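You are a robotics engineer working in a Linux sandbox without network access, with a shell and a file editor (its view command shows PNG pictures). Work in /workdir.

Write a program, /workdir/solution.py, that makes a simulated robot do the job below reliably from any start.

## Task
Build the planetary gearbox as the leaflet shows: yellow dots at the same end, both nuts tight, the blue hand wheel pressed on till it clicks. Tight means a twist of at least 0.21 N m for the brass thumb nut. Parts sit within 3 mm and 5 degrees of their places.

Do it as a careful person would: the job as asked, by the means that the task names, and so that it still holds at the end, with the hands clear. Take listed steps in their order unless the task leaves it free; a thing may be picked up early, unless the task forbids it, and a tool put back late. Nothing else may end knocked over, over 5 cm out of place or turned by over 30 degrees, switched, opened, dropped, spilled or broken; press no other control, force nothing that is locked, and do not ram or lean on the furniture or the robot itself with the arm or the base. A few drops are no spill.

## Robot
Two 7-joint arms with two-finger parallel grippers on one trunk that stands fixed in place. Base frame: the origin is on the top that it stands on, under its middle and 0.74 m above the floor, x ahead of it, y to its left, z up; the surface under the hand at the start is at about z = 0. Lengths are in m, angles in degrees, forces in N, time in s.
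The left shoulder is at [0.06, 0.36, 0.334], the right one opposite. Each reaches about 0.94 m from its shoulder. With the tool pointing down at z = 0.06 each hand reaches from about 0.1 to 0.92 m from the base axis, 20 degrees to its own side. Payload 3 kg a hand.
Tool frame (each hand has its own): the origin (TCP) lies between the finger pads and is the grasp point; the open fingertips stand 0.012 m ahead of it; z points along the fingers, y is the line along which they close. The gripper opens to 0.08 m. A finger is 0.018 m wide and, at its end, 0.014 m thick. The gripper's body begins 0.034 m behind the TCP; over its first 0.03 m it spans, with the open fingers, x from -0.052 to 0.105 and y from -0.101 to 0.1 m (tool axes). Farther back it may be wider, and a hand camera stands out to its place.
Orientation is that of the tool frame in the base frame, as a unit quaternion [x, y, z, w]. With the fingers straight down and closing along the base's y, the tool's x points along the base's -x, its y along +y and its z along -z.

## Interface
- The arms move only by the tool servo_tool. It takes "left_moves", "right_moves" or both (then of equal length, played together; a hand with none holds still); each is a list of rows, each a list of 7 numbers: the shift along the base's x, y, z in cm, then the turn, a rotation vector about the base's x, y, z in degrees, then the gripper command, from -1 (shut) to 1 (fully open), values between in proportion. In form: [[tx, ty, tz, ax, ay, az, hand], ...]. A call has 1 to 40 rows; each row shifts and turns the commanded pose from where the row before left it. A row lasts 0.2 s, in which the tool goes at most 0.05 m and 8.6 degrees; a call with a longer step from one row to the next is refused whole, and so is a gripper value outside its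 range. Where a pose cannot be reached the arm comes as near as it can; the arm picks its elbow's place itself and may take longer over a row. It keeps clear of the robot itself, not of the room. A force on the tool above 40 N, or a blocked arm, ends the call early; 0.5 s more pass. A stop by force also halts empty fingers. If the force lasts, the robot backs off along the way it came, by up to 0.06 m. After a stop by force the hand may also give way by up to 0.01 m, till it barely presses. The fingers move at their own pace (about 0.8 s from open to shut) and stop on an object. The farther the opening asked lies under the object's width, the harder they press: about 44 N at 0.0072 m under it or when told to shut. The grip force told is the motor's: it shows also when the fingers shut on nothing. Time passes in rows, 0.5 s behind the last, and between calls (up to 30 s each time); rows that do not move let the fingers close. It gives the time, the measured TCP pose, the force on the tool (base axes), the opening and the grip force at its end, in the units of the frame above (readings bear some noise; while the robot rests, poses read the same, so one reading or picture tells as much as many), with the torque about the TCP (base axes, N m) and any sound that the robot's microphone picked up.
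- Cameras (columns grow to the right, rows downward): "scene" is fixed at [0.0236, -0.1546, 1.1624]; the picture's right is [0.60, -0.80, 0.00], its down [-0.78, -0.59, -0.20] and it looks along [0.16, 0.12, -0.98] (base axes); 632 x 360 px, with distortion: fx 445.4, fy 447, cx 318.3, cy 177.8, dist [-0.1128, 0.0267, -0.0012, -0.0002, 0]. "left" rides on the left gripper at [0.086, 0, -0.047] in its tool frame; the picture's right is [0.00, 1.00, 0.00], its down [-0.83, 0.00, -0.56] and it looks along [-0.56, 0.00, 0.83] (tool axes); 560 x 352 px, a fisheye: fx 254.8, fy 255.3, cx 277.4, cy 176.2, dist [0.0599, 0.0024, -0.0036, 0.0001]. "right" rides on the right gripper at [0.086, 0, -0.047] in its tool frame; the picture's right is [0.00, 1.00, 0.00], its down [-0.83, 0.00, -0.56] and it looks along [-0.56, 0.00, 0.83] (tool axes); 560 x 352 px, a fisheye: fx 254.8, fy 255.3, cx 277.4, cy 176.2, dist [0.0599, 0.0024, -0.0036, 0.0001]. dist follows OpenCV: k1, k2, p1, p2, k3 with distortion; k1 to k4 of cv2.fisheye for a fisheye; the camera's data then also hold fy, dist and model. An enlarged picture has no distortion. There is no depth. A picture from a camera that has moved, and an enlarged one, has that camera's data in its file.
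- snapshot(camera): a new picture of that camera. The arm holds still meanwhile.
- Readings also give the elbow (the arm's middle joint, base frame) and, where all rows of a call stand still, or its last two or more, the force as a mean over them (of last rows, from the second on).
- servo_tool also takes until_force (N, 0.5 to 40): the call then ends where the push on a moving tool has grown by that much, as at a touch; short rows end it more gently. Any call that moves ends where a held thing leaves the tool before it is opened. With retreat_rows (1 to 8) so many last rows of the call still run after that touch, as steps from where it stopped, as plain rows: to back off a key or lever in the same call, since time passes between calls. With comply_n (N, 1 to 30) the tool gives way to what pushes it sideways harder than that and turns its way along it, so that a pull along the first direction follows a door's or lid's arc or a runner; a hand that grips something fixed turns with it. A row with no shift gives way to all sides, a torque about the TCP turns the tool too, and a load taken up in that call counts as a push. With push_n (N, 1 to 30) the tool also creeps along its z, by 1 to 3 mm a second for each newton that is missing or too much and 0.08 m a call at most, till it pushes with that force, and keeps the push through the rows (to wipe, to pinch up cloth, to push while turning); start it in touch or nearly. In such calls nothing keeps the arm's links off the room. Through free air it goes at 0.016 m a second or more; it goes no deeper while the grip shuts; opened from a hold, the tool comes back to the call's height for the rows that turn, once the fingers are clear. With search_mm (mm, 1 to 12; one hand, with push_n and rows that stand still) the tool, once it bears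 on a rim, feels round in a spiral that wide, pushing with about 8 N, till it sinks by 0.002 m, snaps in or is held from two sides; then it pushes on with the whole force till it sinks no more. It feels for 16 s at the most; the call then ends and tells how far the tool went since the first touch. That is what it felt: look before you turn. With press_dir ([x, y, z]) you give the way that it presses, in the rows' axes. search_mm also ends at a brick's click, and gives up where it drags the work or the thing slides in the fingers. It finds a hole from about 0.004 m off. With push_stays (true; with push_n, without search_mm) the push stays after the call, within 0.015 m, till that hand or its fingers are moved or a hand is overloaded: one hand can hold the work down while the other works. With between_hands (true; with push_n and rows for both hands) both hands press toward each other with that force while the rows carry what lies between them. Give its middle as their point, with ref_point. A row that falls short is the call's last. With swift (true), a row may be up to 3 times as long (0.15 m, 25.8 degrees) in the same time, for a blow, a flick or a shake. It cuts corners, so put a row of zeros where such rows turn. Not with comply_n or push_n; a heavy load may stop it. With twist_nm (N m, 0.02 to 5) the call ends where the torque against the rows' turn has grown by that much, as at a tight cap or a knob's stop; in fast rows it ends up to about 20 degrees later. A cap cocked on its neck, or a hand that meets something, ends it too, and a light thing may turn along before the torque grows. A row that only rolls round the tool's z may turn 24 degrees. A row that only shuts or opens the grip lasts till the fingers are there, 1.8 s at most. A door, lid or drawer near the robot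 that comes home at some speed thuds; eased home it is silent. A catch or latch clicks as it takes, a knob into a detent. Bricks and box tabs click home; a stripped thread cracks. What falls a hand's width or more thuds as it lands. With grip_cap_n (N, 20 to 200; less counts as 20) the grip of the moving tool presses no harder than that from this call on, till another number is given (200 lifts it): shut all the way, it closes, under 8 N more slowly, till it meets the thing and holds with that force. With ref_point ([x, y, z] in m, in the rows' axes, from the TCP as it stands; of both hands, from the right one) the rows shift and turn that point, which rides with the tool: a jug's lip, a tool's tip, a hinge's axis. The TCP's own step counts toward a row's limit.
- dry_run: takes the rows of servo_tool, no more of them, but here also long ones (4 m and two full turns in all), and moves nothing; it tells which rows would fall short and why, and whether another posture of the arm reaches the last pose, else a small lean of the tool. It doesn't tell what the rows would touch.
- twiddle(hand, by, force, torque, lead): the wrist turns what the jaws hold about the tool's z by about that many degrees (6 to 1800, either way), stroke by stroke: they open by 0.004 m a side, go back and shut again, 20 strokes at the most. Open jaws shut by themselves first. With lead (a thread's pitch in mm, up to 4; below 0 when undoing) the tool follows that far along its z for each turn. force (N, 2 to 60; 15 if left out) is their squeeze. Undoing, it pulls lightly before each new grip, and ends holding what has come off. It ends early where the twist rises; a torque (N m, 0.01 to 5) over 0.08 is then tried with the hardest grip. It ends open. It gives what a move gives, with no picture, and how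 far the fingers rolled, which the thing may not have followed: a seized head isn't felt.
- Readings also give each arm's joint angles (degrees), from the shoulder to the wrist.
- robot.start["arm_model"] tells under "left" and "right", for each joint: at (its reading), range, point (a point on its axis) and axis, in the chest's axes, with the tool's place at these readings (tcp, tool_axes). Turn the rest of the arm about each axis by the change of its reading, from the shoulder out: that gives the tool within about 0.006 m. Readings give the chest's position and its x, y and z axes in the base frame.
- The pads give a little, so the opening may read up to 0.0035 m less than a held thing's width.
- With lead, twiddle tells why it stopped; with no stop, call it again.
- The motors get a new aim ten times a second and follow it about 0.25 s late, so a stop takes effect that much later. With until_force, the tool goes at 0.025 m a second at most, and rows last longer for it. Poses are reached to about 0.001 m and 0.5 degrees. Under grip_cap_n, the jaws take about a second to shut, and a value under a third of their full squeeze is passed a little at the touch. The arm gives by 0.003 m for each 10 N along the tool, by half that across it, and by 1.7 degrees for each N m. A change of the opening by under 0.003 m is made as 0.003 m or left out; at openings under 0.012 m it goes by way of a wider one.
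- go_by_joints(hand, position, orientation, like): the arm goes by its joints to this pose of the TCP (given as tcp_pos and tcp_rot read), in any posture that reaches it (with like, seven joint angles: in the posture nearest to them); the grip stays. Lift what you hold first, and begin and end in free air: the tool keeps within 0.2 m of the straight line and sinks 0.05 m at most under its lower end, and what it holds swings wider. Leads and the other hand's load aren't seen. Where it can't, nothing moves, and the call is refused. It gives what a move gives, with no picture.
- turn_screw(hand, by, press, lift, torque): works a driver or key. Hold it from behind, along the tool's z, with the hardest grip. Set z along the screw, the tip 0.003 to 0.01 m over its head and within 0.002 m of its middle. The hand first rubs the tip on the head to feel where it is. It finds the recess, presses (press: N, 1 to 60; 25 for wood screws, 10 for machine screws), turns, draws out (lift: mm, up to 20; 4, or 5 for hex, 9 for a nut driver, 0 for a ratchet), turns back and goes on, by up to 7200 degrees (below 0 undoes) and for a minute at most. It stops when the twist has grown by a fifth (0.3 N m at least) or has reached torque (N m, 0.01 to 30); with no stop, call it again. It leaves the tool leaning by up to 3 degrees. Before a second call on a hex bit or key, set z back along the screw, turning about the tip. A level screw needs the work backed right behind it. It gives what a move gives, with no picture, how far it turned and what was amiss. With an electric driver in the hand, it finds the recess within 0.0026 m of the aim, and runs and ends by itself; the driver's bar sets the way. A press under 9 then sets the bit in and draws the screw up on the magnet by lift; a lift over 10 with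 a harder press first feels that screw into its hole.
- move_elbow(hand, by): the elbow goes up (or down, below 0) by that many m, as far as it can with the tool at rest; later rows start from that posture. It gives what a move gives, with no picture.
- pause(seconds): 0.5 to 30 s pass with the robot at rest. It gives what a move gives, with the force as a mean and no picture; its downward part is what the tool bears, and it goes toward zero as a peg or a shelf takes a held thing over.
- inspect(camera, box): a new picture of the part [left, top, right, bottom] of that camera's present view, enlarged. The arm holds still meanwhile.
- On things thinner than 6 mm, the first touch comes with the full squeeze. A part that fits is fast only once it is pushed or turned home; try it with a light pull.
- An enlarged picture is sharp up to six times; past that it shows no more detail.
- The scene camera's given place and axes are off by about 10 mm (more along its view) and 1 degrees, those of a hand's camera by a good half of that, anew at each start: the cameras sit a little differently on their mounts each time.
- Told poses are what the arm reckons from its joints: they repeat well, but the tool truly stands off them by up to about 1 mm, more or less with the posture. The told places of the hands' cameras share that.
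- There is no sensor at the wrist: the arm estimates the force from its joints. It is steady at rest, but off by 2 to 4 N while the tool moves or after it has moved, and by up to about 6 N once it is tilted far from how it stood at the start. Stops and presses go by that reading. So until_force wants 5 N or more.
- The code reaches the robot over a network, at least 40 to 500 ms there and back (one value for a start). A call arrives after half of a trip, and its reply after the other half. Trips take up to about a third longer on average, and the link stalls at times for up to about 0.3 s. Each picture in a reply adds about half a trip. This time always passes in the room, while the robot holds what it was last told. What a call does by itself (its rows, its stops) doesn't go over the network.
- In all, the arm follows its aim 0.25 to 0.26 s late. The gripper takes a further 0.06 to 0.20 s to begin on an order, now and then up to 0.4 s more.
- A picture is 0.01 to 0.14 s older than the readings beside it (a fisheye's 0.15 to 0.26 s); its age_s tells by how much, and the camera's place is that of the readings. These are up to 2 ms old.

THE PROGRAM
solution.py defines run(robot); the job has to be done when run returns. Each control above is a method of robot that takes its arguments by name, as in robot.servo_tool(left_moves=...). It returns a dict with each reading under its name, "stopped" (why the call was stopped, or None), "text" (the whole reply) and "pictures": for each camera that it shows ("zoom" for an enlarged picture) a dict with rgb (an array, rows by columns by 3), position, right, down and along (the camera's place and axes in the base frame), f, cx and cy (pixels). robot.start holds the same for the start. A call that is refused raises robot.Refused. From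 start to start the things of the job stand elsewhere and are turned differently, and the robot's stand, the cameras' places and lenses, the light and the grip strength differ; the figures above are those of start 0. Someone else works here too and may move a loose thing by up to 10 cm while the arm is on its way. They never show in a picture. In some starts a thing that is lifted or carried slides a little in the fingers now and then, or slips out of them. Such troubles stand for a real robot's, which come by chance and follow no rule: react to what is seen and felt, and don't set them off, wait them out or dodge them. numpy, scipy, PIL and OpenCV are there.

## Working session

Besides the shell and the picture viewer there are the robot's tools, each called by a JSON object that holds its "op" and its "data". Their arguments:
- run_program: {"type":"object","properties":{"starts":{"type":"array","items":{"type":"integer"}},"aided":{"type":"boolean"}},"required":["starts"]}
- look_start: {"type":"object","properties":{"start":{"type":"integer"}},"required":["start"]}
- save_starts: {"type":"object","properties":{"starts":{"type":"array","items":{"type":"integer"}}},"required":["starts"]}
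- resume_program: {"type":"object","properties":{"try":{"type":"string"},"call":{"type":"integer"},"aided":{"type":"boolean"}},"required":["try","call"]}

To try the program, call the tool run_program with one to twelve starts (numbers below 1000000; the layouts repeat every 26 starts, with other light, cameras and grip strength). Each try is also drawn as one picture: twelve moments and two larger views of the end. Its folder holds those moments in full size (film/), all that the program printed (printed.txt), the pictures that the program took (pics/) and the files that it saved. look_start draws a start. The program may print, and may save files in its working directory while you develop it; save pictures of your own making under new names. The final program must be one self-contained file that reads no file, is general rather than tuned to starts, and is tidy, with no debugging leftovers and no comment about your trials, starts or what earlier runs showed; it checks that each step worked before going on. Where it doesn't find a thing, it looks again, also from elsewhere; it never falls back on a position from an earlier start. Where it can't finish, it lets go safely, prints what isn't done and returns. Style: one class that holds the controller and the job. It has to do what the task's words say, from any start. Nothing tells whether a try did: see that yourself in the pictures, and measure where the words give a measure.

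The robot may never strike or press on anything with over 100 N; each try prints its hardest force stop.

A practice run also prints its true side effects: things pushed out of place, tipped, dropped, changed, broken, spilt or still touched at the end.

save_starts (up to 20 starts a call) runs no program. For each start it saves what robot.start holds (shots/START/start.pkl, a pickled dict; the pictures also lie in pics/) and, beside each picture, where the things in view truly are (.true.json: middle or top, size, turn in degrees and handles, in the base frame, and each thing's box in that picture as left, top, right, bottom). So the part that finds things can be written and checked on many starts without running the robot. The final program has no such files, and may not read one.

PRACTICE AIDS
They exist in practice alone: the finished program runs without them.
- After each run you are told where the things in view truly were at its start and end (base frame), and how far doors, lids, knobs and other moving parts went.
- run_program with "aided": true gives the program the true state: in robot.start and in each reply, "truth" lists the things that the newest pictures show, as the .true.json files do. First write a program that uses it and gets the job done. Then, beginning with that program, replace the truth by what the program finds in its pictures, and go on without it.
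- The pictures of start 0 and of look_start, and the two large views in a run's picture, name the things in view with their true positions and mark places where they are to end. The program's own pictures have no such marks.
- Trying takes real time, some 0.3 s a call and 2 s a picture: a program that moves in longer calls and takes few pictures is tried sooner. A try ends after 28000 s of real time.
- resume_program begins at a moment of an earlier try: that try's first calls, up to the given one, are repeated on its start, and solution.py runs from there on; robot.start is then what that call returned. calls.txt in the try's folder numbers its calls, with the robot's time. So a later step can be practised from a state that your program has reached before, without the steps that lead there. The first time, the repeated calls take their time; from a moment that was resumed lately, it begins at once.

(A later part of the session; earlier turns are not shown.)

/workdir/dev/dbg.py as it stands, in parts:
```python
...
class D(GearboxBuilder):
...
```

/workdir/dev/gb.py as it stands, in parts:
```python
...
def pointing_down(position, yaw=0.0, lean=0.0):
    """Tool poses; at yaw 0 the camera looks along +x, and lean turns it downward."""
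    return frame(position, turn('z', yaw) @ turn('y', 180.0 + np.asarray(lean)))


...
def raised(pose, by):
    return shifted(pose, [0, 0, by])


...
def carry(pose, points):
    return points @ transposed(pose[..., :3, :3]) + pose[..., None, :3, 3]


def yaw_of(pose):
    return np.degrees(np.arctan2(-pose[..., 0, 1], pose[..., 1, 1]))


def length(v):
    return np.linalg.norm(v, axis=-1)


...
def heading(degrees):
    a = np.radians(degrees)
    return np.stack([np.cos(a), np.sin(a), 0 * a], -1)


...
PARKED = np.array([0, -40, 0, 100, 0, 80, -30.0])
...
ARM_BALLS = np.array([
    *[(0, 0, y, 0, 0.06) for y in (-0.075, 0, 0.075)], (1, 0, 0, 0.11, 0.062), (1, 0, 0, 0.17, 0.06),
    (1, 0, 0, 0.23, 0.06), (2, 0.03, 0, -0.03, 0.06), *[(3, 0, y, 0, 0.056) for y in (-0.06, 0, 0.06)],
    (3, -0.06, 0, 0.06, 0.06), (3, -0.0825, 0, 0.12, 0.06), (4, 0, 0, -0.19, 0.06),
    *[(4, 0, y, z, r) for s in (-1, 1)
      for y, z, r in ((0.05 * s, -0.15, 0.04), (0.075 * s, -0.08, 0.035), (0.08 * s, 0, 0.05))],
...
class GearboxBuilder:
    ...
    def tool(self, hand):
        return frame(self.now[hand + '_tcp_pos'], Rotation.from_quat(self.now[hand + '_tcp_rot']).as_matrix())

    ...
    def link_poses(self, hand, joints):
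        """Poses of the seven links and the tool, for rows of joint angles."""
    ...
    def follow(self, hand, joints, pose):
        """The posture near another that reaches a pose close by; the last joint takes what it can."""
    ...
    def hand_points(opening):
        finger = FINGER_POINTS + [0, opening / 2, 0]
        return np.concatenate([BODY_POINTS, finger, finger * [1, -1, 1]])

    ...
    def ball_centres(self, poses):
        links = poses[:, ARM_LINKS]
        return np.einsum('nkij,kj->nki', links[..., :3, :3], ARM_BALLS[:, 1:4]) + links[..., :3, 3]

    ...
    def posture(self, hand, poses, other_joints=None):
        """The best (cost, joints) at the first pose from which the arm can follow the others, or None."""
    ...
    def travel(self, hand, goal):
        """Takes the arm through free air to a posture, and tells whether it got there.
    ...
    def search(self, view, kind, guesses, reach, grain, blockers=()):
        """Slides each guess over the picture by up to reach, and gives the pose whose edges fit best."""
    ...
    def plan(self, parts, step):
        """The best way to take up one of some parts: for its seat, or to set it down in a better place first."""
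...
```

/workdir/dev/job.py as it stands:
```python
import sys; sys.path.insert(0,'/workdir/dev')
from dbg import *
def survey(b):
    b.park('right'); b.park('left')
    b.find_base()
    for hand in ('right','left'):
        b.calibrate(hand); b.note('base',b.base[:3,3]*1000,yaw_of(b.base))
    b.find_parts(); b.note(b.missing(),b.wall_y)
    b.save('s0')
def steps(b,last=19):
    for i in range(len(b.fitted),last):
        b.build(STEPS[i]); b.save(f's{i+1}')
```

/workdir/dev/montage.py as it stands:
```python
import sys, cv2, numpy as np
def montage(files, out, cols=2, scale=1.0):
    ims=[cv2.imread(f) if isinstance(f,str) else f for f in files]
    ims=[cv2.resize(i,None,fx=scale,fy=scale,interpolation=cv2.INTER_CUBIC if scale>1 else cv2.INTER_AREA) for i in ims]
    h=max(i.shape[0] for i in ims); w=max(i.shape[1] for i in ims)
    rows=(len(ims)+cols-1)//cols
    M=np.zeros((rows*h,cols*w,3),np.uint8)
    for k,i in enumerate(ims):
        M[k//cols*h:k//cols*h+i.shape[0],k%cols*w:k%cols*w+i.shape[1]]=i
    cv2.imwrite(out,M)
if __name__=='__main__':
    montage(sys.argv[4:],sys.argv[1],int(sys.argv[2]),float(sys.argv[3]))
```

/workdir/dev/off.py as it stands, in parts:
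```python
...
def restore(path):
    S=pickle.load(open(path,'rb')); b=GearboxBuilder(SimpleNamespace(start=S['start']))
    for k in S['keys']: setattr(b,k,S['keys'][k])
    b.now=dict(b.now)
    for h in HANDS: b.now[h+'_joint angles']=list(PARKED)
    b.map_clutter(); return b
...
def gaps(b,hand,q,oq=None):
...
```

```bash
cd /workdir && sed -n '/HEMMED/,+16p' runs/048_start45/log.txt | cut -c1-200; grep -n "PLAN spacer" runs/048_start45/log.txt; sed -n 58,72p runs/048_start45/calls.txt | cut -c1-250; tail -n 22 runs/048_start45/calls.txt | cut -c1-200; cat dev/off.py dev/plantest.py
```

```text
[61 98s 129r] HEMMED spacer sleeve [ 160.07 -260.02] 4.9
[65 113s 143r] close spacer sleeve [ 0.78 -0.03  0.15] 0.99
[66 113s 147r] PLAN sun gear left 2.29 False [206.79 -48.7 ] [ 59.   8.  10. 150.  -4.  22. -47.]
[69 119s 153r] close sun gear [0.01 0.69 0.05] 0.78
[72 123s 155r] at grip [0.01 0.21 0.1 ] None
[73 124s 157r] gripped 14.0 37.9 [1.1, 0.0, 1.3]
[74 126s 160r] station 1.69 10.0 [ 64.  23.   5. 116.  -3.  41. -53.]
[77 130s 165r]   true load [ 0.19 -0.29 -9.  ] [27. 27. 19.] {'yaw': 74.0, 'tilt': 0, 'foot_top_z': [0.125, 0.144]}
[78 130s 166r] in hand 0 [ 1.1  -0.59 -0.1  -0.06 -0.21  0.  ] 0.75
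[78 130s 166r] in hand 1.5 [ 1.52 -0.85 -0.36 -0.14 -0.31  0.  ] 0.77
[78 130s 166r] in hand 3.0 [ 2.44 -1.54 -1.43  0.28  0.84 -0.  ] 0.74
[78 130s 166r] in hand 6.0 [-2.59  2.83 -7.26 -0.2  -0.35  0.  ] 0.37
[79 130s 168r] base [-0.03 -0.16  0.07  0.03  0.03  0.03] 1.0
[81 133s 171r] above [ 0.14 -0.34 34.99 -0.06  0.08  0.04] [0.2, 1.4, 0.9] [-0.18, 0.25, 0.11] 14.0
[82 135s 175r] down [-0.46 -0.74 24.59 -0.05 -0.17  0.04] [0.8, -3.1, 2.1] [-0.03, 0.32, 0.11] 14.0
[83 137s 178r] down [-0.56 -0.84  9.69 -0.1  -0.07  0.04] [-1.1, -2.2, 2.4] [-0.11, -0.11, 0.32] 14.0
[86 141s 183r] seated [-0.05  0.3   0.26 -0.41  0.49 -0.  ] 0.74
107:[205 313s 484r] PLAN spacer sleeve left 6.36 False [ 160.85 -260.06] [ 45.  35.  34. 117. -14.  26. -45.]
109:[209 323s 499r] PLAN spacer sleeve left 6.43 False [ 160.63 -259.92] [ 33.  41.  46. 116. -32.  29. -33.]
111:[214 332s 514r] PLAN spacer sleeve left 6.67 False [ 160.66 -260.04] [ 24.  50.  56. 114. -49.  36. -23.]
113:[219 342s 528r] PLAN spacer sleeve left 6.89 False [ 160.76 -259.99] [ 16.  63.  68. 112. -66.  47. -15.]
115:[224 352s 545r] PLAN spacer sleeve left 7.16 False [ 160.64 -260.09] [ 11.  80.  78. 111. -81.  61. -11.]
117:[229 366s 569r] PLAN spacer sleeve left 7.52 False [ 160.6 -260.3] [ 59.  31.  21. 117.   4.  25. -57.]
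119:[235 384s 593r] PLAN spacer sleeve left 7.6 False [ 160.73 -259.99] [ 36.  43.  45. 109. -21.  42. -81.]
121:[242 401s 618r] PLAN spacer sleeve left 7.76 False [ 160.75 -260.23] [ 26.  52.  57. 107. -38.  48. -71.]
123:[248 415s 638r] PLAN spacer sleeve left 8.0 False [ 160.66 -260.18] [ 19.  64.  68. 106. -54.  56. -63.]
125:[254 429s 659r] PLAN spacer sleeve left 8.28 False [ 160.49 -260.31] [-145.  -40. -136.  116.  -29.   28.  -35.]
126:[254 429s 672r] PLAN spacer sleeve left 8.43 False [ 160.49 -260.31] [ 15.  80.  79. 104. -70.  68. -57.]
128:[261 456s 702r] PLAN spacer sleeve left 8.56 False [ 160.6  -260.19] [-154.  -48. -126.  114.  -45.   34.  -25.]
129:[261 456s 716r] PLAN spacer sleeve right 8.57 False [ 300.44 -528.49] [  2.  -2. -30. 159. -24.  51. -17.]
142:[283 515s 773r] PLAN spacer sleeve right 5.73 False [ 202.81 -575.71] [-48. -13.  -9. 171.  -6.  36.  -1.]
258:[461 804s 1276r] PLAN spacer sleeve left 8.19 False [ 193.11 -394.95] [ 38.  75.  61.  69. -34.  59. -75.]
58 93.3 s inspect
59 97.5 s go_by_joints
60 98.3 s servo_tool
61 98.5 s inspect
62 109.2 s go_by_joints
63 111.4 s go_by_joints
64 112.7 s servo_tool
65 112.8 s inspect
66 113.2 s dry_run
67 117.9 s go_by_joints
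68 119.3 s servo_tool
69 119.4 s inspect
70 119.7 s dry_run
71 121.0 s servo_tool
72 122.8 s servo_tool
480 829.6 s dry_run
481 831.1 s servo_tool
482 833.5 s servo_tool
483 839.4 s servo_tool
484 843.2 s servo_tool
485 845.7 s servo_tool
486 847.4 s servo_tool
487 849.0 s servo_tool
488 850.7 s servo_tool
489 850.9 s inspect
490 853.9 s go_by_joints
491 856.5 s go_by_joints
492 859.0 s go_by_joints
493 860.5 s servo_tool
494 860.6 s inspect
495 864.0 s go_by_joints
496 864.8 s servo_tool
497 865.0 s inspect
498 870.5 s go_by_joints
499 871.4 s servo_tool
500 871.6 s inspect
501 877.0 s go_by_joints
import sys,pickle,time,copy,json,glob; sys.path.insert(0,'/workdir/dev')
from gb import *
from montage import montage
def load(path):
    start,views=pickle.load(open(path,'rb'))[:2]
    for v in views: v.rgb=v.rgb.astype(np.float32)
    return GearboxBuilder(SimpleNamespace(start=start)),views
def bgr(v): return np.ascontiguousarray(np.clip(v.rgb,0,255).astype(np.uint8)[...,::-1])
def draw(b,v,im,kind,pose,col=(0,255,0),k=1,blockers=()):
    for p in b.project(v,carry(pose,b.visible_edges(v,kind,pose,blockers)[:,:3])):
        p=((p+.5)*k-.5).round().astype(int)
        if 0<=p[0]<im.shape[1] and 0<=p[1]<im.shape[0]: im[p[1],p[0]]=col
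def truth(s):
    out=[]
    for f in glob.glob(f'/workdir/shots/{s%26}/pics/*.true.json'):
        J=json.load(open(f)); J=J['things'] if isinstance(J,dict) else J
        for t in J:
            k=t['name'].replace('gearbox base','base'); p=t.get('centre')
            if p and not any(k==a and np.hypot(p[0]-q[0],p[1]-q[1])<.002 for a,q,_ in out): out.append((k,np.array(p),t))
    return out
np.set_printoptions(precision=2,suppress=True,linewidth=200)
def restore(path):
    S=pickle.load(open(path,'rb')); b=GearboxBuilder(SimpleNamespace(start=S['start']))
    for k in S['keys']: setattr(b,k,S['keys'][k])
    b.now=dict(b.now)
    for h in HANDS: b.now[h+'_joint angles']=list(PARKED)
    b.map_clutter(); return b
def showmap(b):
    H=(b.clutter<=0).sum(2)*5.0
    im=cv2.resize(np.dstack([H*0,H*.8,np.clip(H*4,0,255)]).astype(np.uint8),MAP_SHAPE[::-1],interpolation=0)
    im[b.bare]=np.maximum(im[b.bare],90); im[b.explained(0),0]=255; im[~b.seen,0]=120
    return np.ascontiguousarray(im[::-1,::-1])
def getview(b,run,n):
    d=pickle.load(open(f'/workdir/runs/{run}/view{n:03d}.pkl','rb')); v=SimpleNamespace(**d)
    if v.rgb is not None: v.rgb=v.rgb.astype(np.float32); return v
    vs=sorted(glob.glob(f'/workdir/runs/{run}/view*.pkl')); fs=sorted(glob.glob(f'/workdir/runs/{run}/pics/*_zoom.png'))[-len(vs):]
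    v.rgb=cv2.imread(fs[vs.index(f'/workdir/runs/{run}/view{n:03d}.pkl')])[...,::-1].astype(np.float32); return v
def over(b,v,items,k=2,crop=None,gain=None):
    im=cv2.resize(np.ascontiguousarray(np.clip(v.rgb*(gain or min(2.5,200/np.percentile(v.rgb,97))),0,255).astype(np.uint8)[...,::-1]),None,fx=k,fy=k,interpolation=cv2.INTER_CUBIC)
    for kind,pose,col in items:
        for q in b.project(v,carry(pose,b.visible_edges(v,kind,pose)[:,:3])): cv2.circle(im,tuple((((q+.5)*k-.5)*16).round().astype(int).tolist()),14,col,-1,cv2.LINE_AA,4)
    return im if crop is None else im[crop[1]*k:crop[3]*k,crop[0]*k:crop[2]*k]
U=np.array([1000,1000,1000,57.3,57.3,57.3])
def gaps(b,hand,q,oq=None):
    q=np.array(q,float); L=b.link_poses(hand,q); c=b.ball_centres(L)[0]; r=ARM_BALLS[:,4]
    rb=b.robot_balls(hand,oq); nm=len(MAST_BALLS); na=len(ARM_BALLS)+4; nf=len(FOOT_BALLS)
    pts=carry(L[:,7],b.hand_points(.04))[0]; P=np.r_[c[ARM_LINKS>1],pts]; R=np.r_[r[ARM_LINKS>1],np.zeros(len(pts))]; K=np.r_[ARM_LINKS[ARM_LINKS>1],np.full(len(pts),8)]
    Dm=cdist(P,rb[:,:3])-rb[:,3]-R[:,None]; out={}
    pole=np.arange(nm)[(MAST_BALLS[:,2]!=.105)]
    for n,idx in (('pole',pole),('plate',np.arange(nm)[MAST_BALLS[:,2]==.105]),('other',np.arange(nm,nm+na)),('lfoot',np.arange(nm+na,nm+na+nf)),('rfoot',np.arange(nm+na+nf,nm+na+2*nf))):
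        d=Dm[:,idx].min(1); out[n]=(int(d.min()*1000),int(K[d.argmin()]))
    inner=ARM_LINKS<2; d=(cdist(P[K>3],c[inner])-r[inner]-R[K>3,None]).min(1); out['own']=(int(d.min()*1000),int(K[K>3][d.argmin()]))
    fore=(ARM_LINKS==4)|(ARM_LINKS==3); d=(cdist(P[K>6],c[fore])-r[fore]-R[K>6,None]).min(1); out['fore']=int(d.min()*1000)
    out['low']=int((P[:,2]-R)[K<7].min()*1000)
    return L[0,7,:3,3].round(3),out
import sys; sys.path.insert(0,'/workdir/dev')
from off import *
def layout(s):
    return restore(sorted(glob.glob(f'/workdir/runs/0{"28" if s==0 else "[34][0-9]"}_start{s}/s0.pkl'))[-1])
def simulate(b):
    out=[]; t=time.time(); b.wall_x=np.clip(MAP_X[b.bare.sum(1)>20,0].max(initial=0)+.012,.7,.73)
    for p in list(b.loose):
        if apart(p.pose,b.base)<.25 and b.hemmed_in(p):
            step=next(s for s in STEPS[::-1] if s.kind==p.kind); b.known_seats={}; pl=b.plan([p],step); out.append(f'HEM:{p.kind}{(p.pose[:2,3]*1000).round()}:{pl and round(pl.cost)}')
            if pl:
                b.forget(p); b.arms[pl.hand].load=SimpleNamespace(kind=step.kind,pose=inverse(pl.grip)); d=b.resting_place(pl.hand,step); b.arms[pl.hand].load=None
                out.append(f'->{d and (d.part.pose[:2,3]*1000).round()}'); b.loose.append(d.part if d else p)
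    out.append(f'[{time.time()-t:.0f}s]')
    for step in STEPS[len(b.fitted):]:
        parts=sorted((p for p in b.loose if p.kind==step.kind),key=lambda p:apart(p.pose,b.base)); t=time.time()
        b.known_seats={}; pl=b.plan(parts,step)
        if pl is None: out.append(f'NONE:{step.kind}{[(p.pose[:2,3]*1000).round().tolist() for p in parts]}'); b.forget(parts[0])
        else:
            lean=np.degrees(np.arccos(-pl.grip[2,2])); b.forget(pl.part); tag=f'{pl.hand[0]}{pl.cost:.0f}'+(f'/{lean:.0f}' if lean>1 else '')
            if pl.detour:
                b.arms[pl.hand].load=SimpleNamespace(kind=step.kind,pose=inverse(pl.grip)); d=b.resting_place(pl.hand,step); b.arms[pl.hand].load=None
                tag+='D' if d else f'D-FAIL:{step.kind}'
            out.append(tag+(f'[{time.time()-t:.0f}s]' if time.time()-t>15 else ''))
        if step.kind=='thumb nut':
            try: st=b.screwing_station(step); out.append(f'(screw {st.hand[0]}{np.degrees(np.arccos(-st.tool[2,2])):.0f} room {st.room})')
            except RuntimeError: out.append('NOSCREW')
        b.fitted.append((step.kind,step.seat))
    return out
if __name__=='__main__':
    for s in map(int,sys.argv[1:]): print(s,*simulate(layout(s)),flush=True)
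```

```bash
cd /workdir && cat > solution.py <<'EOF'
import numpy as np
def run(robot):
    s=robot.start
    print({k:s[k] for k in s if 'tcp' in k or 'joint' in k or 'elbow' in k})
    for d in (2,4,6,7,8):
        r=robot.dry_run(left_moves=[[0,0,-d/4,0,0,0,0]]*4); print(d,r['text'][:900])
EOF
```

```text
(no output)
```

{"op": "resume_program", "data": {"try": "048_start45", "call": 64, "aided": true}}

```text
start 45: the program ran to its end; ended at 114 s after 5 calls; force stops 0; side effects: none; picture: runs/049_start45/film.png
truly, at the start (base frame, m): gearbox base middle [0.273, -0.202, 0.049], turned -94.0 degrees; sun gear middle [0.207, -0.048, 0.01], turned 79.0 degrees; planet gear middle [0.259, 0.014, 0.01], turned 120.0 degrees; planet gear middle [0.149, 0.062, 0.01], turned 148.0 degrees; planet gear middle [0.101, 0.191, 0.01], turned -115.0 degrees; planet gear middle [0.434, 0.051, 0.01], turned -19.0 degrees; planet gear middle [0.336, 0.029, 0.01], turned 79.0 degrees; planet gear middle [0.234, 0.106, 0.01], turned -162.0 degrees; lower ring gear middle [0.545, 0.14, 0.032], turned -60.0 degrees; upper ring gear middle [0.567, -0.487, 0.027], turned -4.0 degrees; pin bridge middle [0.435, -0.104, 0.013], turned -87.0 degrees; bearing bridge middle [0.42, -0.311, 0.004], turned 112.0 degrees; spacer sleeve middle [0.204, -0.576, 0.013], turned 163.0 degrees; spacer sleeve middle [0.301, -0.528, 0.013], turned 33.0 degrees; spacer sleeve middle [0.16, -0.26, 0.013], turned -77.0 degrees; spacer sleeve middle [0.194, -0.394, 0.013], turned 168.0 degrees
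truly, at the end (base frame, m): gearbox base middle [0.273, -0.202, 0.049], turned -94.0 degrees; planet gear middle [0.259, 0.014, 0.01], turned 120.0 degrees; planet gear middle [0.149, 0.062, 0.01], turned 148.0 degrees; planet gear middle [0.101, 0.191, 0.01], turned -115.0 degrees; planet gear middle [0.434, 0.051, 0.01], turned -19.0 degrees; planet gear middle [0.336, 0.029, 0.01], turned 79.0 degrees; planet gear middle [0.234, 0.106, 0.01], turned -162.0 degrees; lower ring gear middle [0.545, 0.14, 0.032], turned -60.0 degrees; upper ring gear middle [0.567, -0.487, 0.027], turned -4.0 degrees; pin bridge middle [0.435, -0.104, 0.013], turned -87.0 degrees; bearing bridge middle [0.42, -0.311, 0.004], turned 112.0 degrees; spacer sleeve middle [0.204, -0.576, 0.013], turned 163.0 degrees; spacer sleeve middle [0.301, -0.528, 0.013], turned 33.0 degrees; spacer sleeve middle [0.194, -0.394, 0.013], turned 168.0 degrees; ball bearing middle [0.026, -0.117, 0.006], turned 51.0 degrees; brass thumb nut middle [0.309, -0.357, 0.008], turned 168.0 degrees
{'left_tcp_pos': [0.1596, -0.2601, 0.1097], 'left_tcp_rot': [0.932, 0.339, -0.122, 0.045], 'left_joint angles': [40.2, 37.4, 39.2, 115.1, -17.9, 29.5, -52.8], 'left_elbow': [0.2121, 0.163, 0.546], 'right_tcp_pos': [0.4113, -0.3604, 0.7908], 'right_tcp_rot': [-0.242, 0.908, -0.088, 0.332], 'right_joint angles': [0.3, -40.1, -0.2, 100.1, -0.3, 79.9, -29.8], 'right_elbow': [-0.0811, -0.3609, 0.6289], "left joints allow a turn about the tool's z of": [50.0, -60.0]}
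2 left hand would fall short: row 4 (row 4: the arm would meet the robot's body; short by 0.005 m and 0.0 degrees; no clear posture reaches the last pose from here; it does with the tool turned by [-15.0, 2.0, 3.0] degrees about the base axes)
4 left hand would fall short: row 2, 3, 4 (row 2: the arm would meet the robot's body; short by 0.006 m and 0.0 degrees; no clear posture reaches the last pose from here; it does with the tool turned by [-15.0, 2.0, 3.0] degrees about the base axes)
6 left hand would fall short: row 2, 3, 4 (row 2: the arm would meet the robot's body; short by 0.015 m and 0.0 degrees; no clear posture reaches the last pose from here; it does with the tool turned by [-15.0, 2.0, 3.0] degrees about the base axes)
7 left hand would fall short: row 1, 2, 3, 4 (row 1: the arm would meet the robot's body; short by 0.003 m and 0.0 degrees; no clear posture reaches the last pose from here; it does with the tool turned by [-15.0, 2.0, 3.0] degrees about the base axes)
8 left hand would fall short: row 1, 2, 3, 4 (row 1: the arm would meet the robot's body; short by 0.006 m and 0.0 degrees; no clear posture reaches the last pose from here; it does with the tool turned by [-15.0, 2.0, 3.0] degrees about the base axes)
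```

```bash
cd /workdir && cat > /tmp/t1.py <<'EOF'
import sys; sys.path.insert(0,'/workdir/dev')
from off import *
b=restore('runs/048_start45/s0.pkl')
print([a.shoulder for a in b.arms.values()])
Q=[[40.2, 37.4, 39.2, 115.1, -17.9, 29.5, -52.8],[ 45,35,34,117,-14,26,-45],[33,41,46,116,-32,29,-33],[24,50,56,114,-49,36,-23],[59,31,21,117,4,25,-57],[36,43,45,109,-21,42,-81],[26,52,57,107,-38,48,-71]]
for q in Q:
    q=np.array(q,float); p=b.link_poses('left',q)[0,7]
    print('yaw',yaw_of(p).round(),'lean',np.degrees(np.arccos(-p[2,2])).round(), 'z axis',p[:3,2].round(2),'x axis',p[:3,0].round(2))
    for dz in (0,.015,.08):
        qq=b.follow('left',q,raised(p,-dz)); L=b.link_poses('left',qq)
        pts=carry(L[0,7],b.hand_points(.034)); c=b.ball_centres(L)[0]
        r=length(pts[:,:2]-[.06,-.36]); k=r.argmin()
        rb=length(c[:,:2]-[.06,-.36])-ARM_BALLS[:,4]; j=rb.argmin()
        print('   ',dz,gaps(b,'left',qq,PARKED)[1],'hand r',(r[k]*1000).round(),'z',(pts[k,2]*1000).round(),(b.hand_points(.034)[k]*1000).round(),'ball',(rb[j]*1000).round(),(c[j,2]*1000).round(),ARM_BALLS[j])
EOF
OMP_NUM_THREADS=1 python3 /tmp/t1.py
```

```text
[array([0.06, 0.36, 0.33]), array([ 0.06, -0.36,  0.33])]
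yaw -140.0 lean 15.0 z axis [-0.2  -0.17 -0.97] x axis [ 0.74  0.62 -0.26]
    0 {'pole': (105, 4), 'plate': (146, 8), 'other': (45, 4), 'lfoot': (210, 2), 'rfoot': (43, 8), 'own': (183, 4), 'fore': 12, 'low': 225} hand r 102.0 z 168.0 [-52.  10. -46.] ball 127.0 231.0 [ 7.    0.    0.   -0.12  0.05]
    0.015 {'pole': (107, 4), 'plate': (143, 8), 'other': (49, 4), 'lfoot': (209, 2), 'rfoot': (43, 8), 'own': (183, 4), 'fore': 12, 'low': 210} hand r 102.0 z 153.0 [-52.  10. -46.] ball 127.0 216.0 [ 7.    0.    0.   -0.12  0.05]
    0.08 {'pole': (110, 4), 'plate': (119, 4), 'other': (75, 5), 'lfoot': (204, 2), 'rfoot': (43, 8), 'own': (186, 4), 'fore': 12, 'low': 145} hand r 102.0 z 88.0 [-52.  10. -46.] ball 127.0 151.0 [ 7.    0.    0.   -0.12  0.05]
yaw -130.0 lean 15.0 z axis [-0.17 -0.19 -0.97] x axis [ 0.62  0.74 -0.25]
    0 {'pole': (96, 4), 'plate': (146, 8), 'other': (47, 4), 'lfoot': (211, 2), 'rfoot': (45, 8), 'own': (181, 4), 'fore': 12, 'low': 220} hand r 105.0 z 163.0 [-52. -10. -46.] ball 129.0 226.0 [ 7.    0.    0.   -0.12  0.05]
    0.015 {'pole': (97, 4), 'plate': (143, 8), 'other': (51, 5), 'lfoot': (210, 2), 'rfoot': (46, 8), 'own': (181, 4), 'fore': 12, 'low': 205} hand r 105.0 z 148.0 [-52. -10. -46.] ball 129.0 211.0 [ 7.    0.    0.   -0.12  0.05]
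    0.08 {'pole': (101, 4), 'plate': (109, 4), 'other': (76, 5), 'lfoot': (205, 2), 'rfoot': (45, 8), 'own': (184, 4), 'fore': 12, 'low': 140} hand r 105.0 z 83.0 [-52. -10. -46.] ball 129.0 146.0 [ 7.    0.    0.   -0.12  0.05]
yaw -130.0 lean 15.0 z axis [-0.17 -0.2  -0.97] x axis [ 0.62  0.74 -0.26]
    0 {'pole': (103, 4), 'plate': (147, 8), 'other': (48, 5), 'lfoot': (208, 2), 'rfoot': (45, 8), 'own': (182, 4), 'fore': 15, 'low': 224} hand r 104.0 z 167.0 [-52. -10. -46.] ball 129.0 230.0 [ 7.    0.    0.   -0.12  0.05]
    0.015 {'pole': (103, 4), 'plate': (144, 8), 'other': (50, 5), 'lfoot': (207, 2), 'rfoot': (45, 8), 'own': (183, 4), 'fore': 15, 'low': 209} hand r 104.0 z 152.0 [-52. -10. -46.] ball 129.0 215.0 [ 7.    0.    0.   -0.12  0.05]
    0.08 {'pole': (103, 4), 'plate': (102, 4), 'other': (75, 5), 'lfoot': (202, 2), 'rfoot': (45, 8), 'own': (186, 4), 'fore': 16, 'low': 144} hand r 104.0 z 87.0 [-52. -10. -46.] ball 129.0 150.0 [ 7.    0.    0.   -0.12  0.05]
yaw -130.0 lean 14.0 z axis [-0.17 -0.18 -0.97] x axis [ 0.62  0.75 -0.25]
    0 {'pole': (111, 4), 'plate': (145, 8), 'other': (49, 5), 'lfoot': (203, 2), 'rfoot': (47, 8), 'own': (184, 4), 'fore': 20, 'low': 220} hand r 107.0 z 162.0 [-52. -10. -46.] ball 131.0 225.0 [ 7.    0.    0.   -0.12  0.05]
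    0.015 {'pole': (111, 4), 'plate': (142, 8), 'other': (52, 5), 'lfoot': (202, 2), 'rfoot': (48, 8), 'own': (185, 4), 'fore': 20, 'low': 205} hand r 107.0 z 147.0 [-52. -10. -46.] ball 131.0 210.0 [ 7.    0.    0.   -0.12  0.05]
    0.08 {'pole': (112, 4), 'plate': (101, 4), 'other': (77, 5), 'lfoot': (197, 2), 'rfoot': (46, 8), 'own': (188, 4), 'fore': 22, 'low': 140} hand r 107.0 z 82.0 [-52. -10. -46.] ball 131.0 145.0 [ 7.    0.    0.   -0.12  0.05]
yaw -130.0 lean 15.0 z axis [-0.17 -0.2  -0.97] x axis [ 0.62  0.74 -0.26]
    0 {'pole': (80, 4), 'plate': (149, 8), 'other': (21, 4), 'lfoot': (213, 2), 'rfoot': (41, 8), 'own': (181, 4), 'fore': 13, 'low': 223} hand r 100.0 z 167.0 [-52. -10. -46.] ball 125.0 229.0 [ 7.    0.    0.   -0.12  0.05]
    0.015 {'pole': (83, 4), 'plate': (146, 8), 'other': (24, 4), 'lfoot': (212, 2), 'rfoot': (41, 8), 'own': (181, 4), 'fore': 13, 'low': 208} hand r 100.0 z 152.0 [-52. -10. -46.] ball 125.0 214.0 [ 7.    0.    0.   -0.12  0.05]
    0.08 {'pole': (72, 3), 'plate': (124, 5), 'other': (53, 4), 'lfoot': (207, 2), 'rfoot': (41, 8), 'own': (184, 4), 'fore': 13, 'low': 143} hand r 100.0 z 87.0 [-52. -10. -46.] ball 125.0 149.0 [ 7.    0.    0.   -0.12  0.05]
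yaw -170.0 lean 15.0 z axis [-0.26 -0.04 -0.97] x axis [ 0.95  0.17 -0.26]
    0 {'pole': (130, 4), 'plate': (152, 8), 'other': (32, 4), 'lfoot': (207, 2), 'rfoot': (42, 8), 'own': (189, 4), 'fore': 26, 'low': 221} hand r 101.0 z 164.0 [-52.  16. -46.] ball 105.0 188.0 [ 7.    0.    0.07 -0.09  0.03]
    0.015 {'pole': (131, 4), 'plate': (148, 8), 'other': (34, 4), 'lfoot': (206, 2), 'rfoot': (43, 8), 'own': (189, 4), 'fore': 26, 'low': 206} hand r 101.0 z 149.0 [-52.  16. -46.] ball 105.0 173.0 [ 7.    0.    0.07 -0.09  0.03]
    0.08 {'pole': (135, 4), 'plate': (147, 8), 'other': (60, 4), 'lfoot': (201, 2), 'rfoot': (40, 8), 'own': (192, 4), 'fore': 25, 'low': 141} hand r 101.0 z 84.0 [-52.  16. -46.] ball 105.0 108.0 [ 7.    0.    0.07 -0.09  0.03]
yaw -170.0 lean 14.0 z axis [-0.24 -0.04 -0.97] x axis [ 0.95  0.17 -0.25]
    0 {'pole': (143, 4), 'plate': (158, 8), 'other': (52, 4), 'lfoot': (202, 2), 'rfoot': (45, 8), 'own': (191, 4), 'fore': 19, 'low': 226} hand r 104.0 z 168.0 [-52.  16. -46.] ball 111.0 193.0 [ 7.    0.    0.07 -0.09  0.03]
    0.015 {'pole': (143, 4), 'plate': (154, 8), 'other': (54, 4), 'lfoot': (201, 2), 'rfoot': (45, 8), 'own': (191, 4), 'fore': 19, 'low': 211} hand r 104.0 z 153.0 [-52.  16. -46.] ball 111.0 178.0 [ 7.    0.    0.07 -0.09  0.03]
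    0.08 {'pole': (143, 4), 'plate': (148, 4), 'other': (77, 4), 'lfoot': (196, 2), 'rfoot': (45, 8), 'own': (193, 4), 'fore': 19, 'low': 146} hand r 104.0 z 88.0 [-52.  16. -46.] ball 111.0 113.0 [ 7.    0.    0.07 -0.09  0.03]
```

```bash
cd /workdir && cat > solution.py <<'EOF'
import os; os.environ['OMP_NUM_THREADS']='1'; os.environ['OPENBLAS_NUM_THREADS']='1'
import sys,re; sys.path.insert(0,'/workdir/dev')
from job import *
def run(robot):
    b=D(robot,'/workdir/runs/048_start45/s0.pkl'); hand='left'; arm=b.arms[hand]
    for h in HANDS: b.arms[h].aim=b.tool(h)
    F=np.array([.06,-.36,0]); out=[]
    def row(a,c): return [*(100*(c-a)[:3,3]).tolist(),*Rotation.from_matrix(c[:3,:3]@a[:3,:3].T).as_rotvec(degrees=True).tolist(),arm.opening/.04-1]
    for az in (40,):
      for rel,leans in ((180,(0,15,30,45,55,65,80,-15)),(150,(0,15,30,45)),(120,(0,30)),(90,(0,)),(0,(0,-15,-30,-45,-60,15)),(30,(0,-15,-30)),(60,(0,-15))):
        for lean in leans:
          for sgn in (1,):
            z=.026 if -31<lean<56 else .07
            P=lambda r,z: pointing_down(F+r*heading(az)+[0,0,z],az+rel,lean)
            f=b.posture(hand,[P(.27,.2),P(.27,.1)],PARKED)
            if not f or not b.travel(hand,f[1]): print('no',rel,lean); continue
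            t=b.tool(hand)
            txt=robot.dry_run(left_moves=[row(t,P(.27,z))]+[row(P(.27,z),P(.27-.02,z))]*10)['text']
            m=re.search(r'\(row (\d+): (.*?); short by ([\d.]+) m',txt)
            if not m: print(rel,lean,txt[:100]); continue
            r=.27-.02*(int(m[1])-1)+float(m[3])
            pts=carry(P(r,z),b.hand_points(arm.opening)); d=length(pts[:,:2]-F[:2])+(pts[:,2]>.155); k=d.argmin()
            print(rel,lean,'r_tcp',round(r*1000),m[2][-12:],'mine',round(d[k]*1000),(b.hand_points(arm.opening)[k]*1000).round(),'z',round(pts[k,2]*1000),'open',arm.opening)
EOF
```

```text
(no output)
```

{"op": "resume_program", "data": {"try": "048_start45", "call": 64, "aided": true}}

```text
start 45: the program ran to its end; ended at 177 s after 44 calls; force stops 0; side effects: none; picture: runs/050_start45/film.png
truly, at the start (base frame, m): gearbox base middle [0.273, -0.202, 0.049], turned -94.0 degrees; sun gear middle [0.207, -0.048, 0.01], turned 79.0 degrees; planet gear middle [0.259, 0.014, 0.01], turned 120.0 degrees; planet gear middle [0.149, 0.062, 0.01], turned 148.0 degrees; planet gear middle [0.101, 0.191, 0.01], turned -115.0 degrees; planet gear middle [0.434, 0.051, 0.01], turned -19.0 degrees; planet gear middle [0.336, 0.029, 0.01], turned 79.0 degrees; planet gear middle [0.234, 0.106, 0.01], turned -162.0 degrees; lower ring gear middle [0.545, 0.14, 0.032], turned -60.0 degrees; upper ring gear middle [0.567, -0.487, 0.027], turned -4.0 degrees; pin bridge middle [0.435, -0.104, 0.013], turned -87.0 degrees; bearing bridge middle [0.42, -0.311, 0.004], turned 112.0 degrees; spacer sleeve middle [0.204, -0.576, 0.013], turned 163.0 degrees; spacer sleeve middle [0.301, -0.528, 0.013], turned 33.0 degrees; spacer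 sleeve middle [0.16, -0.26, 0.013], turned -77.0 degrees; spacer sleeve middle [0.194, -0.394, 0.013], turned 168.0 degrees
truly, at the end (base frame, m): gearbox base middle [0.273, -0.202, 0.049], turned -94.0 degrees; sun gear middle [0.207, -0.048, 0.01], turned 79.0 degrees; planet gear middle [0.149, 0.062, 0.01], turned 148.0 degrees; planet gear middle [0.101, 0.191, 0.01], turned -115.0 degrees; planet gear middle [0.434, 0.051, 0.01], turned -19.0 degrees; planet gear middle [0.336, 0.029, 0.01], turned 79.0 degrees; planet gear middle [0.234, 0.106, 0.01], turned -162.0 degrees; lower ring gear middle [0.545, 0.14, 0.032], turned -60.0 degrees; upper ring gear middle [0.567, -0.487, 0.027], turned -4.0 degrees; pin bridge middle [0.435, -0.104, 0.013], turned -87.0 degrees; bearing bridge middle [0.42, -0.311, 0.004], turned 112.0 degrees; spacer sleeve middle [0.204, -0.576, 0.013], turned 163.0 degrees; spacer sleeve middle [0.301, -0.528, 0.013], turned 33.0 degrees; spacer sleeve middle [0.16, -0.26, 0.013], turned -77.0 degrees; spacer sleeve middle [0.194, -0.394, 0.013], turned 168.0 degrees; ball bearing middle [0.026, -0.117, 0.006], turned 51.0 degrees
180 0 r_tcp 158 robot's body mine 106 [-52.   0. -62.] z 88 open 0.08
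180 15 r_tcp 185 robot's body mine 114 [-52.   0. -82.] z 92 open 0.08
180 30 r_tcp 228 robot's body mine 142 [-52.   0. -82.] z 71 open 0.08
no 180 45
no 180 55
no 180 65
no 180 80
180 -15 r_tcp 145 robot's body mine 107 [-52.  -3. -46.] z 84 open 0.08
150 0 r_tcp 159 robot's body mine 107 [-52.  16. -46.] z 72 open 0.08
150 15 r_tcp 193 robot's body mine 125 [-52.  16. -82.] z 92 open 0.08
150 30 r_tcp 221 robot's body mine 142 [-52.  16. -82.] z 71 open 0.08
no 150 45
120 0 r_tcp 194 robot's body mine 101 [-21. 101. -44.] z 70 open 0.08
120 30 r_tcp 219 robot's body mine 108 [-21. 101. -60.] z 67 open 0.08
90 0 r_tcp 206 robot's body mine 104 [  0. 102. -44.] z 70 open 0.08
0 0 r_tcp 215 robot's body mine 110 [105.   0. -57.] z 83 open 0.08
0 -15 r_tcp 228 robot's body mine 109 [105.   0. -68.] z 65 open 0.08
0 -30 r_tcp 233 robot's body mine 108 [105.   0. -68.] z 32 open 0.08
no 0 -45
no 0 -60
0 15 r_tcp 193 robot's body mine 106 [105.   0. -57.] z 108 open 0.08
30 0 r_tcp 194 robot's body mine 105 [105.  13. -68.] z 94 open 0.08
30 -15 r_tcp 203 robot's body mine 105 [105.  13. -68.] z 65 open 0.08
30 -30 r_tcp 223 robot's body mine 120 [105.  13. -68.] z 32 open 0.08
60 0 r_tcp 195 robot's body mine 102 [ 21. 101. -44.] z 70 open 0.08
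60 -15 r_tcp 209 robot's body mine 105 [ 21. 101. -60.] z 79 open 0.08
```

```bash
cd /workdir && cat runs/050_start45/printed.txt | cut -c1-150 | head -40
```

```text
180 0 r_tcp 158 robot's body mine 106 [-52.   0. -62.] z 88 open 0.08
180 15 r_tcp 185 robot's body mine 114 [-52.   0. -82.] z 92 open 0.08
180 30 r_tcp 228 robot's body mine 142 [-52.   0. -82.] z 71 open 0.08
no 180 45
no 180 55
no 180 65
no 180 80
180 -15 r_tcp 145 robot's body mine 107 [-52.  -3. -46.] z 84 open 0.08
150 0 r_tcp 159 robot's body mine 107 [-52.  16. -46.] z 72 open 0.08
150 15 r_tcp 193 robot's body mine 125 [-52.  16. -82.] z 92 open 0.08
150 30 r_tcp 221 robot's body mine 142 [-52.  16. -82.] z 71 open 0.08
no 150 45
120 0 r_tcp 194 robot's body mine 101 [-21. 101. -44.] z 70 open 0.08
120 30 r_tcp 219 robot's body mine 108 [-21. 101. -60.] z 67 open 0.08
90 0 r_tcp 206 robot's body mine 104 [  0. 102. -44.] z 70 open 0.08
0 0 r_tcp 215 robot's body mine 110 [105.   0. -57.] z 83 open 0.08
0 -15 r_tcp 228 robot's body mine 109 [105.   0. -68.] z 65 open 0.08
0 -30 r_tcp 233 robot's body mine 108 [105.   0. -68.] z 32 open 0.08
no 0 -45
no 0 -60
0 15 r_tcp 193 robot's body mine 106 [105.   0. -57.] z 108 open 0.08
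30 0 r_tcp 194 robot's body mine 105 [105.  13. -68.] z 94 open 0.08
30 -15 r_tcp 203 robot's body mine 105 [105.  13. -68.] z 65 open 0.08
30 -30 r_tcp 223 robot's body mine 120 [105.  13. -68.] z 32 open 0.08
60 0 r_tcp 195 robot's body mine 102 [ 21. 101. -44.] z 70 open 0.08
60 -15 r_tcp 209 robot's body mine 105 [ 21. 101. -60.] z 79 open 0.08
```

```bash
cd /workdir && cat > solution.py <<'EOF'
import os; os.environ['OMP_NUM_THREADS']='1'; os.environ['OPENBLAS_NUM_THREADS']='1'
import sys,re; sys.path.insert(0,'/workdir/dev')
from job import *
def run(robot):
    b=D(robot,'/workdir/runs/048_start45/s0.pkl'); hand='left'; arm=b.arms[hand]
    for h in HANDS: b.arms[h].aim=b.tool(h)
    F=np.array([.06,-.36,0]); f=open('probe.txt','w')
    def row(a,c): return [*(100*(c-a)[:3,3]).tolist(),*Rotation.from_matrix(c[:3,:3]@a[:3,:3].T).as_rotvec(degrees=True).tolist(),arm.opening/.04-1]
    for az,rel,leans in ((40,180,(0,-15,-30,-45,-70)),(10,180,(0,-15)),(70,180,(0,-15)),(40,160,(0,-15)),(40,200,(-15,)),(40,90,(0,)),(40,0,(0,15,30,45,55,65,80)),(10,0,(0,55)),(70,0,(0,55)),(40,20,(45,55))):
        for lean in leans:
            z=.026 if -31<lean<56 else .07
            P=lambda r,z: pointing_down(F+r*heading(az)+[0,0,z],az+rel,lean)
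            g=b.posture(hand,[P(.25,.25),P(.22,.2)],PARKED)
            if not g or not b.travel(hand,g[1]): print('no',az,rel,lean,file=f); continue
            t=b.tool(hand); r=.24
            for st in (.005,.0005):
                txt=robot.dry_run(left_moves=[row(t,P(r,z))]+[row(P(r,z),P(r-st,z))]*39)['text']
                m=re.search(r'\(row (\d+): (.*?); short by ([\d.]+) m',txt)
                if not m: print(rel,lean,txt[:100],file=f); break
                r=r-st*(int(m[1])-2)+(.008 if st>.001 else 0)
            pts=carry(P(r,z),b.hand_points(arm.opening)); d=length(pts[:,:2]-F[:2])+(pts[:,2]>.155); k=d.argmin()
            print(az,rel,lean,'r_tcp',round(r*1000,1),m and m[2][-12:],m and m[3],'mine',round(d[k]*1000,1),(b.hand_points(arm.opening)[k]*1000).round(),'z',round(pts[k,2]*1000),file=f,flush=True)
EOF
```

```text
(no output)
```

{"op": "resume_program", "data": {"try": "048_start45", "call": 64, "aided": true}}

```text
start 45: the program ran to its end; ended at 190 s after 81 calls; force stops 0; side effects: none; picture: runs/051_start45/film.png
truly, at the start (base frame, m): gearbox base middle [0.273, -0.202, 0.049], turned -94.0 degrees; sun gear middle [0.207, -0.048, 0.01], turned 79.0 degrees; planet gear middle [0.259, 0.014, 0.01], turned 120.0 degrees; planet gear middle [0.149, 0.062, 0.01], turned 148.0 degrees; planet gear middle [0.101, 0.191, 0.01], turned -115.0 degrees; planet gear middle [0.434, 0.051, 0.01], turned -19.0 degrees; planet gear middle [0.336, 0.029, 0.01], turned 79.0 degrees; planet gear middle [0.234, 0.106, 0.01], turned -162.0 degrees; lower ring gear middle [0.545, 0.14, 0.032], turned -60.0 degrees; upper ring gear middle [0.567, -0.487, 0.027], turned -4.0 degrees; pin bridge middle [0.435,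 -0.104, 0.013], turned -87.0 degrees; bearing bridge middle [0.42, -0.311, 0.004], turned 112.0 degrees; spacer sleeve middle [0.204, -0.576, 0.013], turned 163.0 degrees; spacer sleeve middle [0.301, -0.528, 0.013], turned 33.0 degrees; spacer sleeve middle [0.16, -0.26, 0.013], turned -77.0 degrees; spacer sleeve middle [0.194, -0.394, 0.013], turned 168.0 degrees
truly, at the end (base frame, m): gearbox base middle [0.273, -0.202, 0.049], turned -94.0 degrees; sun gear middle [0.207, -0.048, 0.01], turned 79.0 degrees; planet gear middle [0.259, 0.014, 0.01], turned 120.0 degrees; planet gear middle [0.149, 0.062, 0.01], turned 148.0 degrees; planet gear middle [0.101, 0.191, 0.01], turned -115.0 degrees; planet gear middle [0.434, 0.051, 0.01], turned -19.0 degrees; planet gear middle [0.234, 0.106, 0.01], turned -162.0 degrees; lower ring gear middle [0.545, 0.14, 0.032], turned -60.0 degrees; upper ring gear middle [0.567, -0.487, 0.027], turned -4.0 degrees; pin bridge middle [0.435, -0.104, 0.013], turned -87.0 degrees; bearing bridge middle [0.42, -0.311, 0.004], turned 112.0 degrees; spacer sleeve middle [0.204, -0.576, 0.013], turned 163.0 degrees; spacer sleeve middle [0.301, -0.528, 0.013], turned 33.0 degrees; spacer sleeve middle [0.16, -0.26, 0.013], turned -77.0 degrees; spacer sleeve middle [0.194, -0.394, 0.013], turned 168.0 degrees; ball bearing middle [0.026, -0.117, 0.006], turned 51.0 degrees
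```

```bash
cd /workdir && cat runs/051_start45/probe.txt | cut -c1-150 | head -40
```

```text
40 180 0 r_tcp 155.0 robot's body 0.003 mine 103.0 [-52.   0. -62.] z 88
40 180 -15 r_tcp 140.5 robot's body 0.003 mine 102.2 [-52.  -3. -46.] z 84
40 180 -30 r_tcp 124.5 robot's body 0.003 mine 102.5 [-52.   3. -46.] z 92
40 180 -45 r_tcp 115.0 robot's body 0.003 mine 107.8 [ -9. -40.  12.] z 68
40 180 -70 r_tcp 115.5 robot's body 0.003 mine 108.8 [-9. 40. 12.] z 74
10 180 0 r_tcp 153.0 robot's body 0.003 mine 101.0 [-52.   0. -62.] z 88
10 180 -15 r_tcp 140.0 robot's body 0.003 mine 101.7 [-52.  -3. -46.] z 84
70 180 0 r_tcp 154.5 robot's body 0.003 mine 102.5 [-52.   0. -62.] z 88
70 180 -15 r_tcp 141.0 robot's body 0.003 mine 102.7 [-52.  -3. -46.] z 84
40 160 0 r_tcp 156.5 robot's body 0.003 mine 102.2 [-52.  16. -46.] z 72
40 160 -15 r_tcp 143.0 robot's body 0.003 mine 101.5 [-52.  16. -46.] z 84
40 200 -15 r_tcp 143.5 robot's body 0.003 mine 102.0 [-52. -16. -46.] z 84
40 90 0 r_tcp 202.0 robot's body 0.003 mine 100.0 [  0. 102. -44.] z 70
40 0 0 r_tcp 211.0 robot's body 0.003 mine 106.0 [105.   0. -57.] z 83
40 0 15 r_tcp 189.5 robot's body 0.003 mine 102.8 [105.   0. -57.] z 108
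40 0 30 r_tcp 162.0 robot's body 0.003 mine 99.6 [105.   0. -57.] z 128
40 0 45 r_tcp 134.5 robot's body 0.003 mine 100.6 [105.   0. -57.] z 141
40 0 55 r_tcp 117.0 robot's body 0.003 mine 103.3 [ 91.   0. -47.] z 128
40 0 65 r_tcp 115.5 robot's body 0.003 mine 108.5 [  9. -40.  12.] z 73
40 0 80 r_tcp 114.5 robot's body 0.003 mine 108.7 [ 9. 40. 12.] z 77
10 0 0 r_tcp 209.5 robot's body 0.004 mine 104.5 [105.   0. -68.] z 94
10 0 55 r_tcp 115.0 robot's body 0.003 mine 101.3 [ 91.   0. -47.] z 128
70 0 0 r_tcp 211.5 robot's body 0.003 mine 106.5 [105.   0. -57.] z 83
70 0 55 r_tcp 253.5 he shoulder) 0.136 mine 239.8 [ 91.   0. -47.] z 128
40 20 45 r_tcp 137.5 robot's body 0.003 mine 101.2 [105.  13. -57.] z 141
40 20 55 r_tcp 120.0 robot's body 0.003 mine 97.8 [ 9. 40. 12.] z 26
```

```bash
cd /workdir && cat > /tmp/t2.py <<'EOF'
import glob,re,numpy as np,os
n=0
for d in sorted(glob.glob('runs/0[34]*_start*')):
    if not os.path.exists(d+'/log.txt') or d.startswith('runs/047'): continue
    L=open(d+'/log.txt').read().split('\n')
    if sum('saved' in l for l in L)<5: continue
    n+=1; ev=[]; plan=None
    for i,l in enumerate(L):
        m=re.search(r'PLAN (.*?) (left|right) .*?\[\s*(-?[\d.]+)\s+(-?[\d.]+)\s*\]',l)
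        if m: plan=(m[1],np.array([float(m[3]),float(m[4])]))
        m=re.search(r'TRUTH new (.*?) \[\s*(-?[\d.]+)\s+(-?[\d.]+)\s+(-?[\d.]+)\s*\].*tcp \[(.*)\]',l)
        if m and plan and 'thud' not in L[i-1]:
            p=np.array([float(m[2]),float(m[3])]); 
            if m[1] in plan[0] or plan[0] in m[1]:
                dd=np.linalg.norm(p-plan[1])
                if 8<dd<110: ev.append(f"{m[1][:6]} {plan[1].round()}->{p} d{dd:.0f} r{min(np.hypot(p[0]-60,abs(p[1])-360),999):.0f} z{float(m[5].split()[-1]):.0f} step{sum('saved' in x for x in L[:i])-1}")
    print(d[5:],*ev,sep=' | ')
print(n)
EOF
python3 /tmp/t2.py | cut -c1-260
```

```text
038_start2
039_start1
039_start4 | planet [230. 244.]->[285. 254.] d56 r249 z53 step9
039_start5 | planet [183. -15.]->[184. -84.] d69 r303 z53 step2 | planet [183. -15.]->[ 185. -114.] d99 r276 z23 step2
039_start6 | planet [216. 279.]->[199. 222.] d59 r196 z54 step3 | planet [216. 279.]->[188. 188.] d95 r214 z23 step3
039_start9
043_start15
043_start17
043_start18
043_start20
043_start23
043_start25
043_start3
043_start4
043_start8
046_start41 | lower  [412.  69.]->[358.  39.] d62 r438 z88 step4 | lower  [412.  69.]->[347.  34.] d74 r434 z57 step4
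046_start57 | spacer [  91. -182.]->[ 133. -180.] d42 r194 z105 step6
046_start58 | planet [166.  55.]->[132.  11.] d56 r356 z103 step1
046_start59
046_start62
046_start66
046_start68 | lower  [424. 218.]->[425. 167.] d51 r413 z87 step4
046_start69
046_start73 | spacer [ 277. -327.]->[ 225. -300.] d59 r176 z59 step6
048_start31 | lower  [438.  86.]->[496. 158.] d93 r481 z138 step4
048_start33
048_start37 | sun ge [328.  26.]->[281. -32.] d74 r396 z53 step0 | sun ge [328.  26.]->[275. -39.] d84 r386 z23 step0
048_start38
048_start45 | planet [434.  52.]->[391.  67.] d46 r442 z53 step3 | planet [434.  52.]->[379.  71.] d58 r430 z24 step3
048_start48 | planet [113. 210.]->[ 89. 274.] d69 r91 z55 step10
048_start50 | planet [249.  82.]->[317. 116.] d76 r354 z54 step1
048_start52 | planet [285. 104.]->[251. 184.] d87 r260 z53 step3
048_start65
33
```

```bash
cd /workdir && for d in runs/0[34]*_start*; do [ -f $d/log.txt ] || continue; case $d in runs/047*) continue;; esac; if grep -q LOST $d/log.txt; then echo "== $d"; grep -B7 LOST $d/log.txt | grep -E "PLAN|gripped|stop:|TRUTH|LOST|above|down" | cut -c1-140 | sed 's/stopped (.* hand): //; s/; the commanded.*//' ; fi; done | head -70
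```

```text
== runs/043_start18
[472 864s 982r] PLAN spacer sleeve right 7.38 False [ 446.29 -534.5 ] [-15.  17.  -7. 130.  -5.  62.  -9.]
[479 885s 993r] gripped 16.8 27.7 [1.9, -0.8, 3.9]
[480 885s 995r]   stop: stopped in row 5 (right hand): the held thing left the tool
[480 887s 995r] LOST 0.0
== runs/043_start25
[80 136s 178r] PLAN planet gear left 2.65 False [274.09 107.72] [ 47.  -5.   3. 168.   1.  16.  59.]
[87 145s 185r] gripped 16.6 29.1 [0.4, 0.8, 1.3]
[88 145s 187r]   stop: stopped in row 5 (left hand): the held thing left the tool
[88 146s 187r] LOST 0.0
== runs/043_start8
[401 664s 787r] PLAN ball bearing right 14.05 True [ 633.87 -490.26] [-39.  36.  14. 111.  57.  60.  41.]
[412 685s 798r] gripped 33.0 44.2 [1.5, 1.8, 3.7]
[413 685s 799r]   stop: stopped in row 4 (right hand): the held thing left the tool
[413 686s 799r] LOST 0.0
== runs/046_start57
[187 275s 324r] PLAN spacer sleeve left 5.18 False [  91.11 -182.19] [ 17.  44.  62. 131. -53.  30. -23.]
[195 288s 334r] gripped 16.5 45.2 [-2.5, -1.7, -0.7]
[197 290s 339r]   stop: the held thing left the tool
[197 290s 339r]   TRUTH new spacer sleeve [ 133. -180.   10.] [0.018, 0.017, 0.025] tcp [ 161.1 -160.5  104.8]
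[197 293s 339r] LOST 0.0
== runs/046_start59
[233 410s 455r] gripped 62.7 28.1 [0.4, -0.7, 0.0]
[237 418s 466r]   stop: the held thing left the tool
[237 418s 466r]   TRUTH new pin bridge [260.  56.  38.] [0.155, 0.063, 0.026] tcp [248.7  28.4 162.6]
[237 420s 466r] LOST 0.01
== runs/046_start62
[140 273s 267r] PLAN lower ring gear left 1.16 False [474.14 336.79] [-19.  -0.  22. 154.   0.  27. -37.]
[148 289s 276r] gripped 7.2 26.7 [0.9, -1.2, -2.8]
[149 289s 278r]   stop: stopped in row 5 (left hand): the held thing left the tool
[149 290s 278r] LOST 0.0
== runs/048_start65
[236 406s 661r] gripped 16.5 28.3 [1.9, -1.3, 0.9]
[239 411s 670r]   stop: the held thing left the tool
[239 411s 670r]   TRUTH new planet gear [215.  10.  10.] [0.033, 0.033, 0.019] tcp [215.9   1.5 131. ]
[239 412s 670r] LOST 0.0
[384 659s 1086r] gripped 17.0 28.4 [-1.6, -2.4, 0.2]
[386 660s 1093r]   stop: the held thing left the tool
[386 660s 1093r]   TRUTH new spacer sleeve [ 195. -137.    9.] [0.018, 0.017, 0.025] tcp [ 164.6 -166.4  118. ]
[386 663s 1093r] LOST 0.0
```

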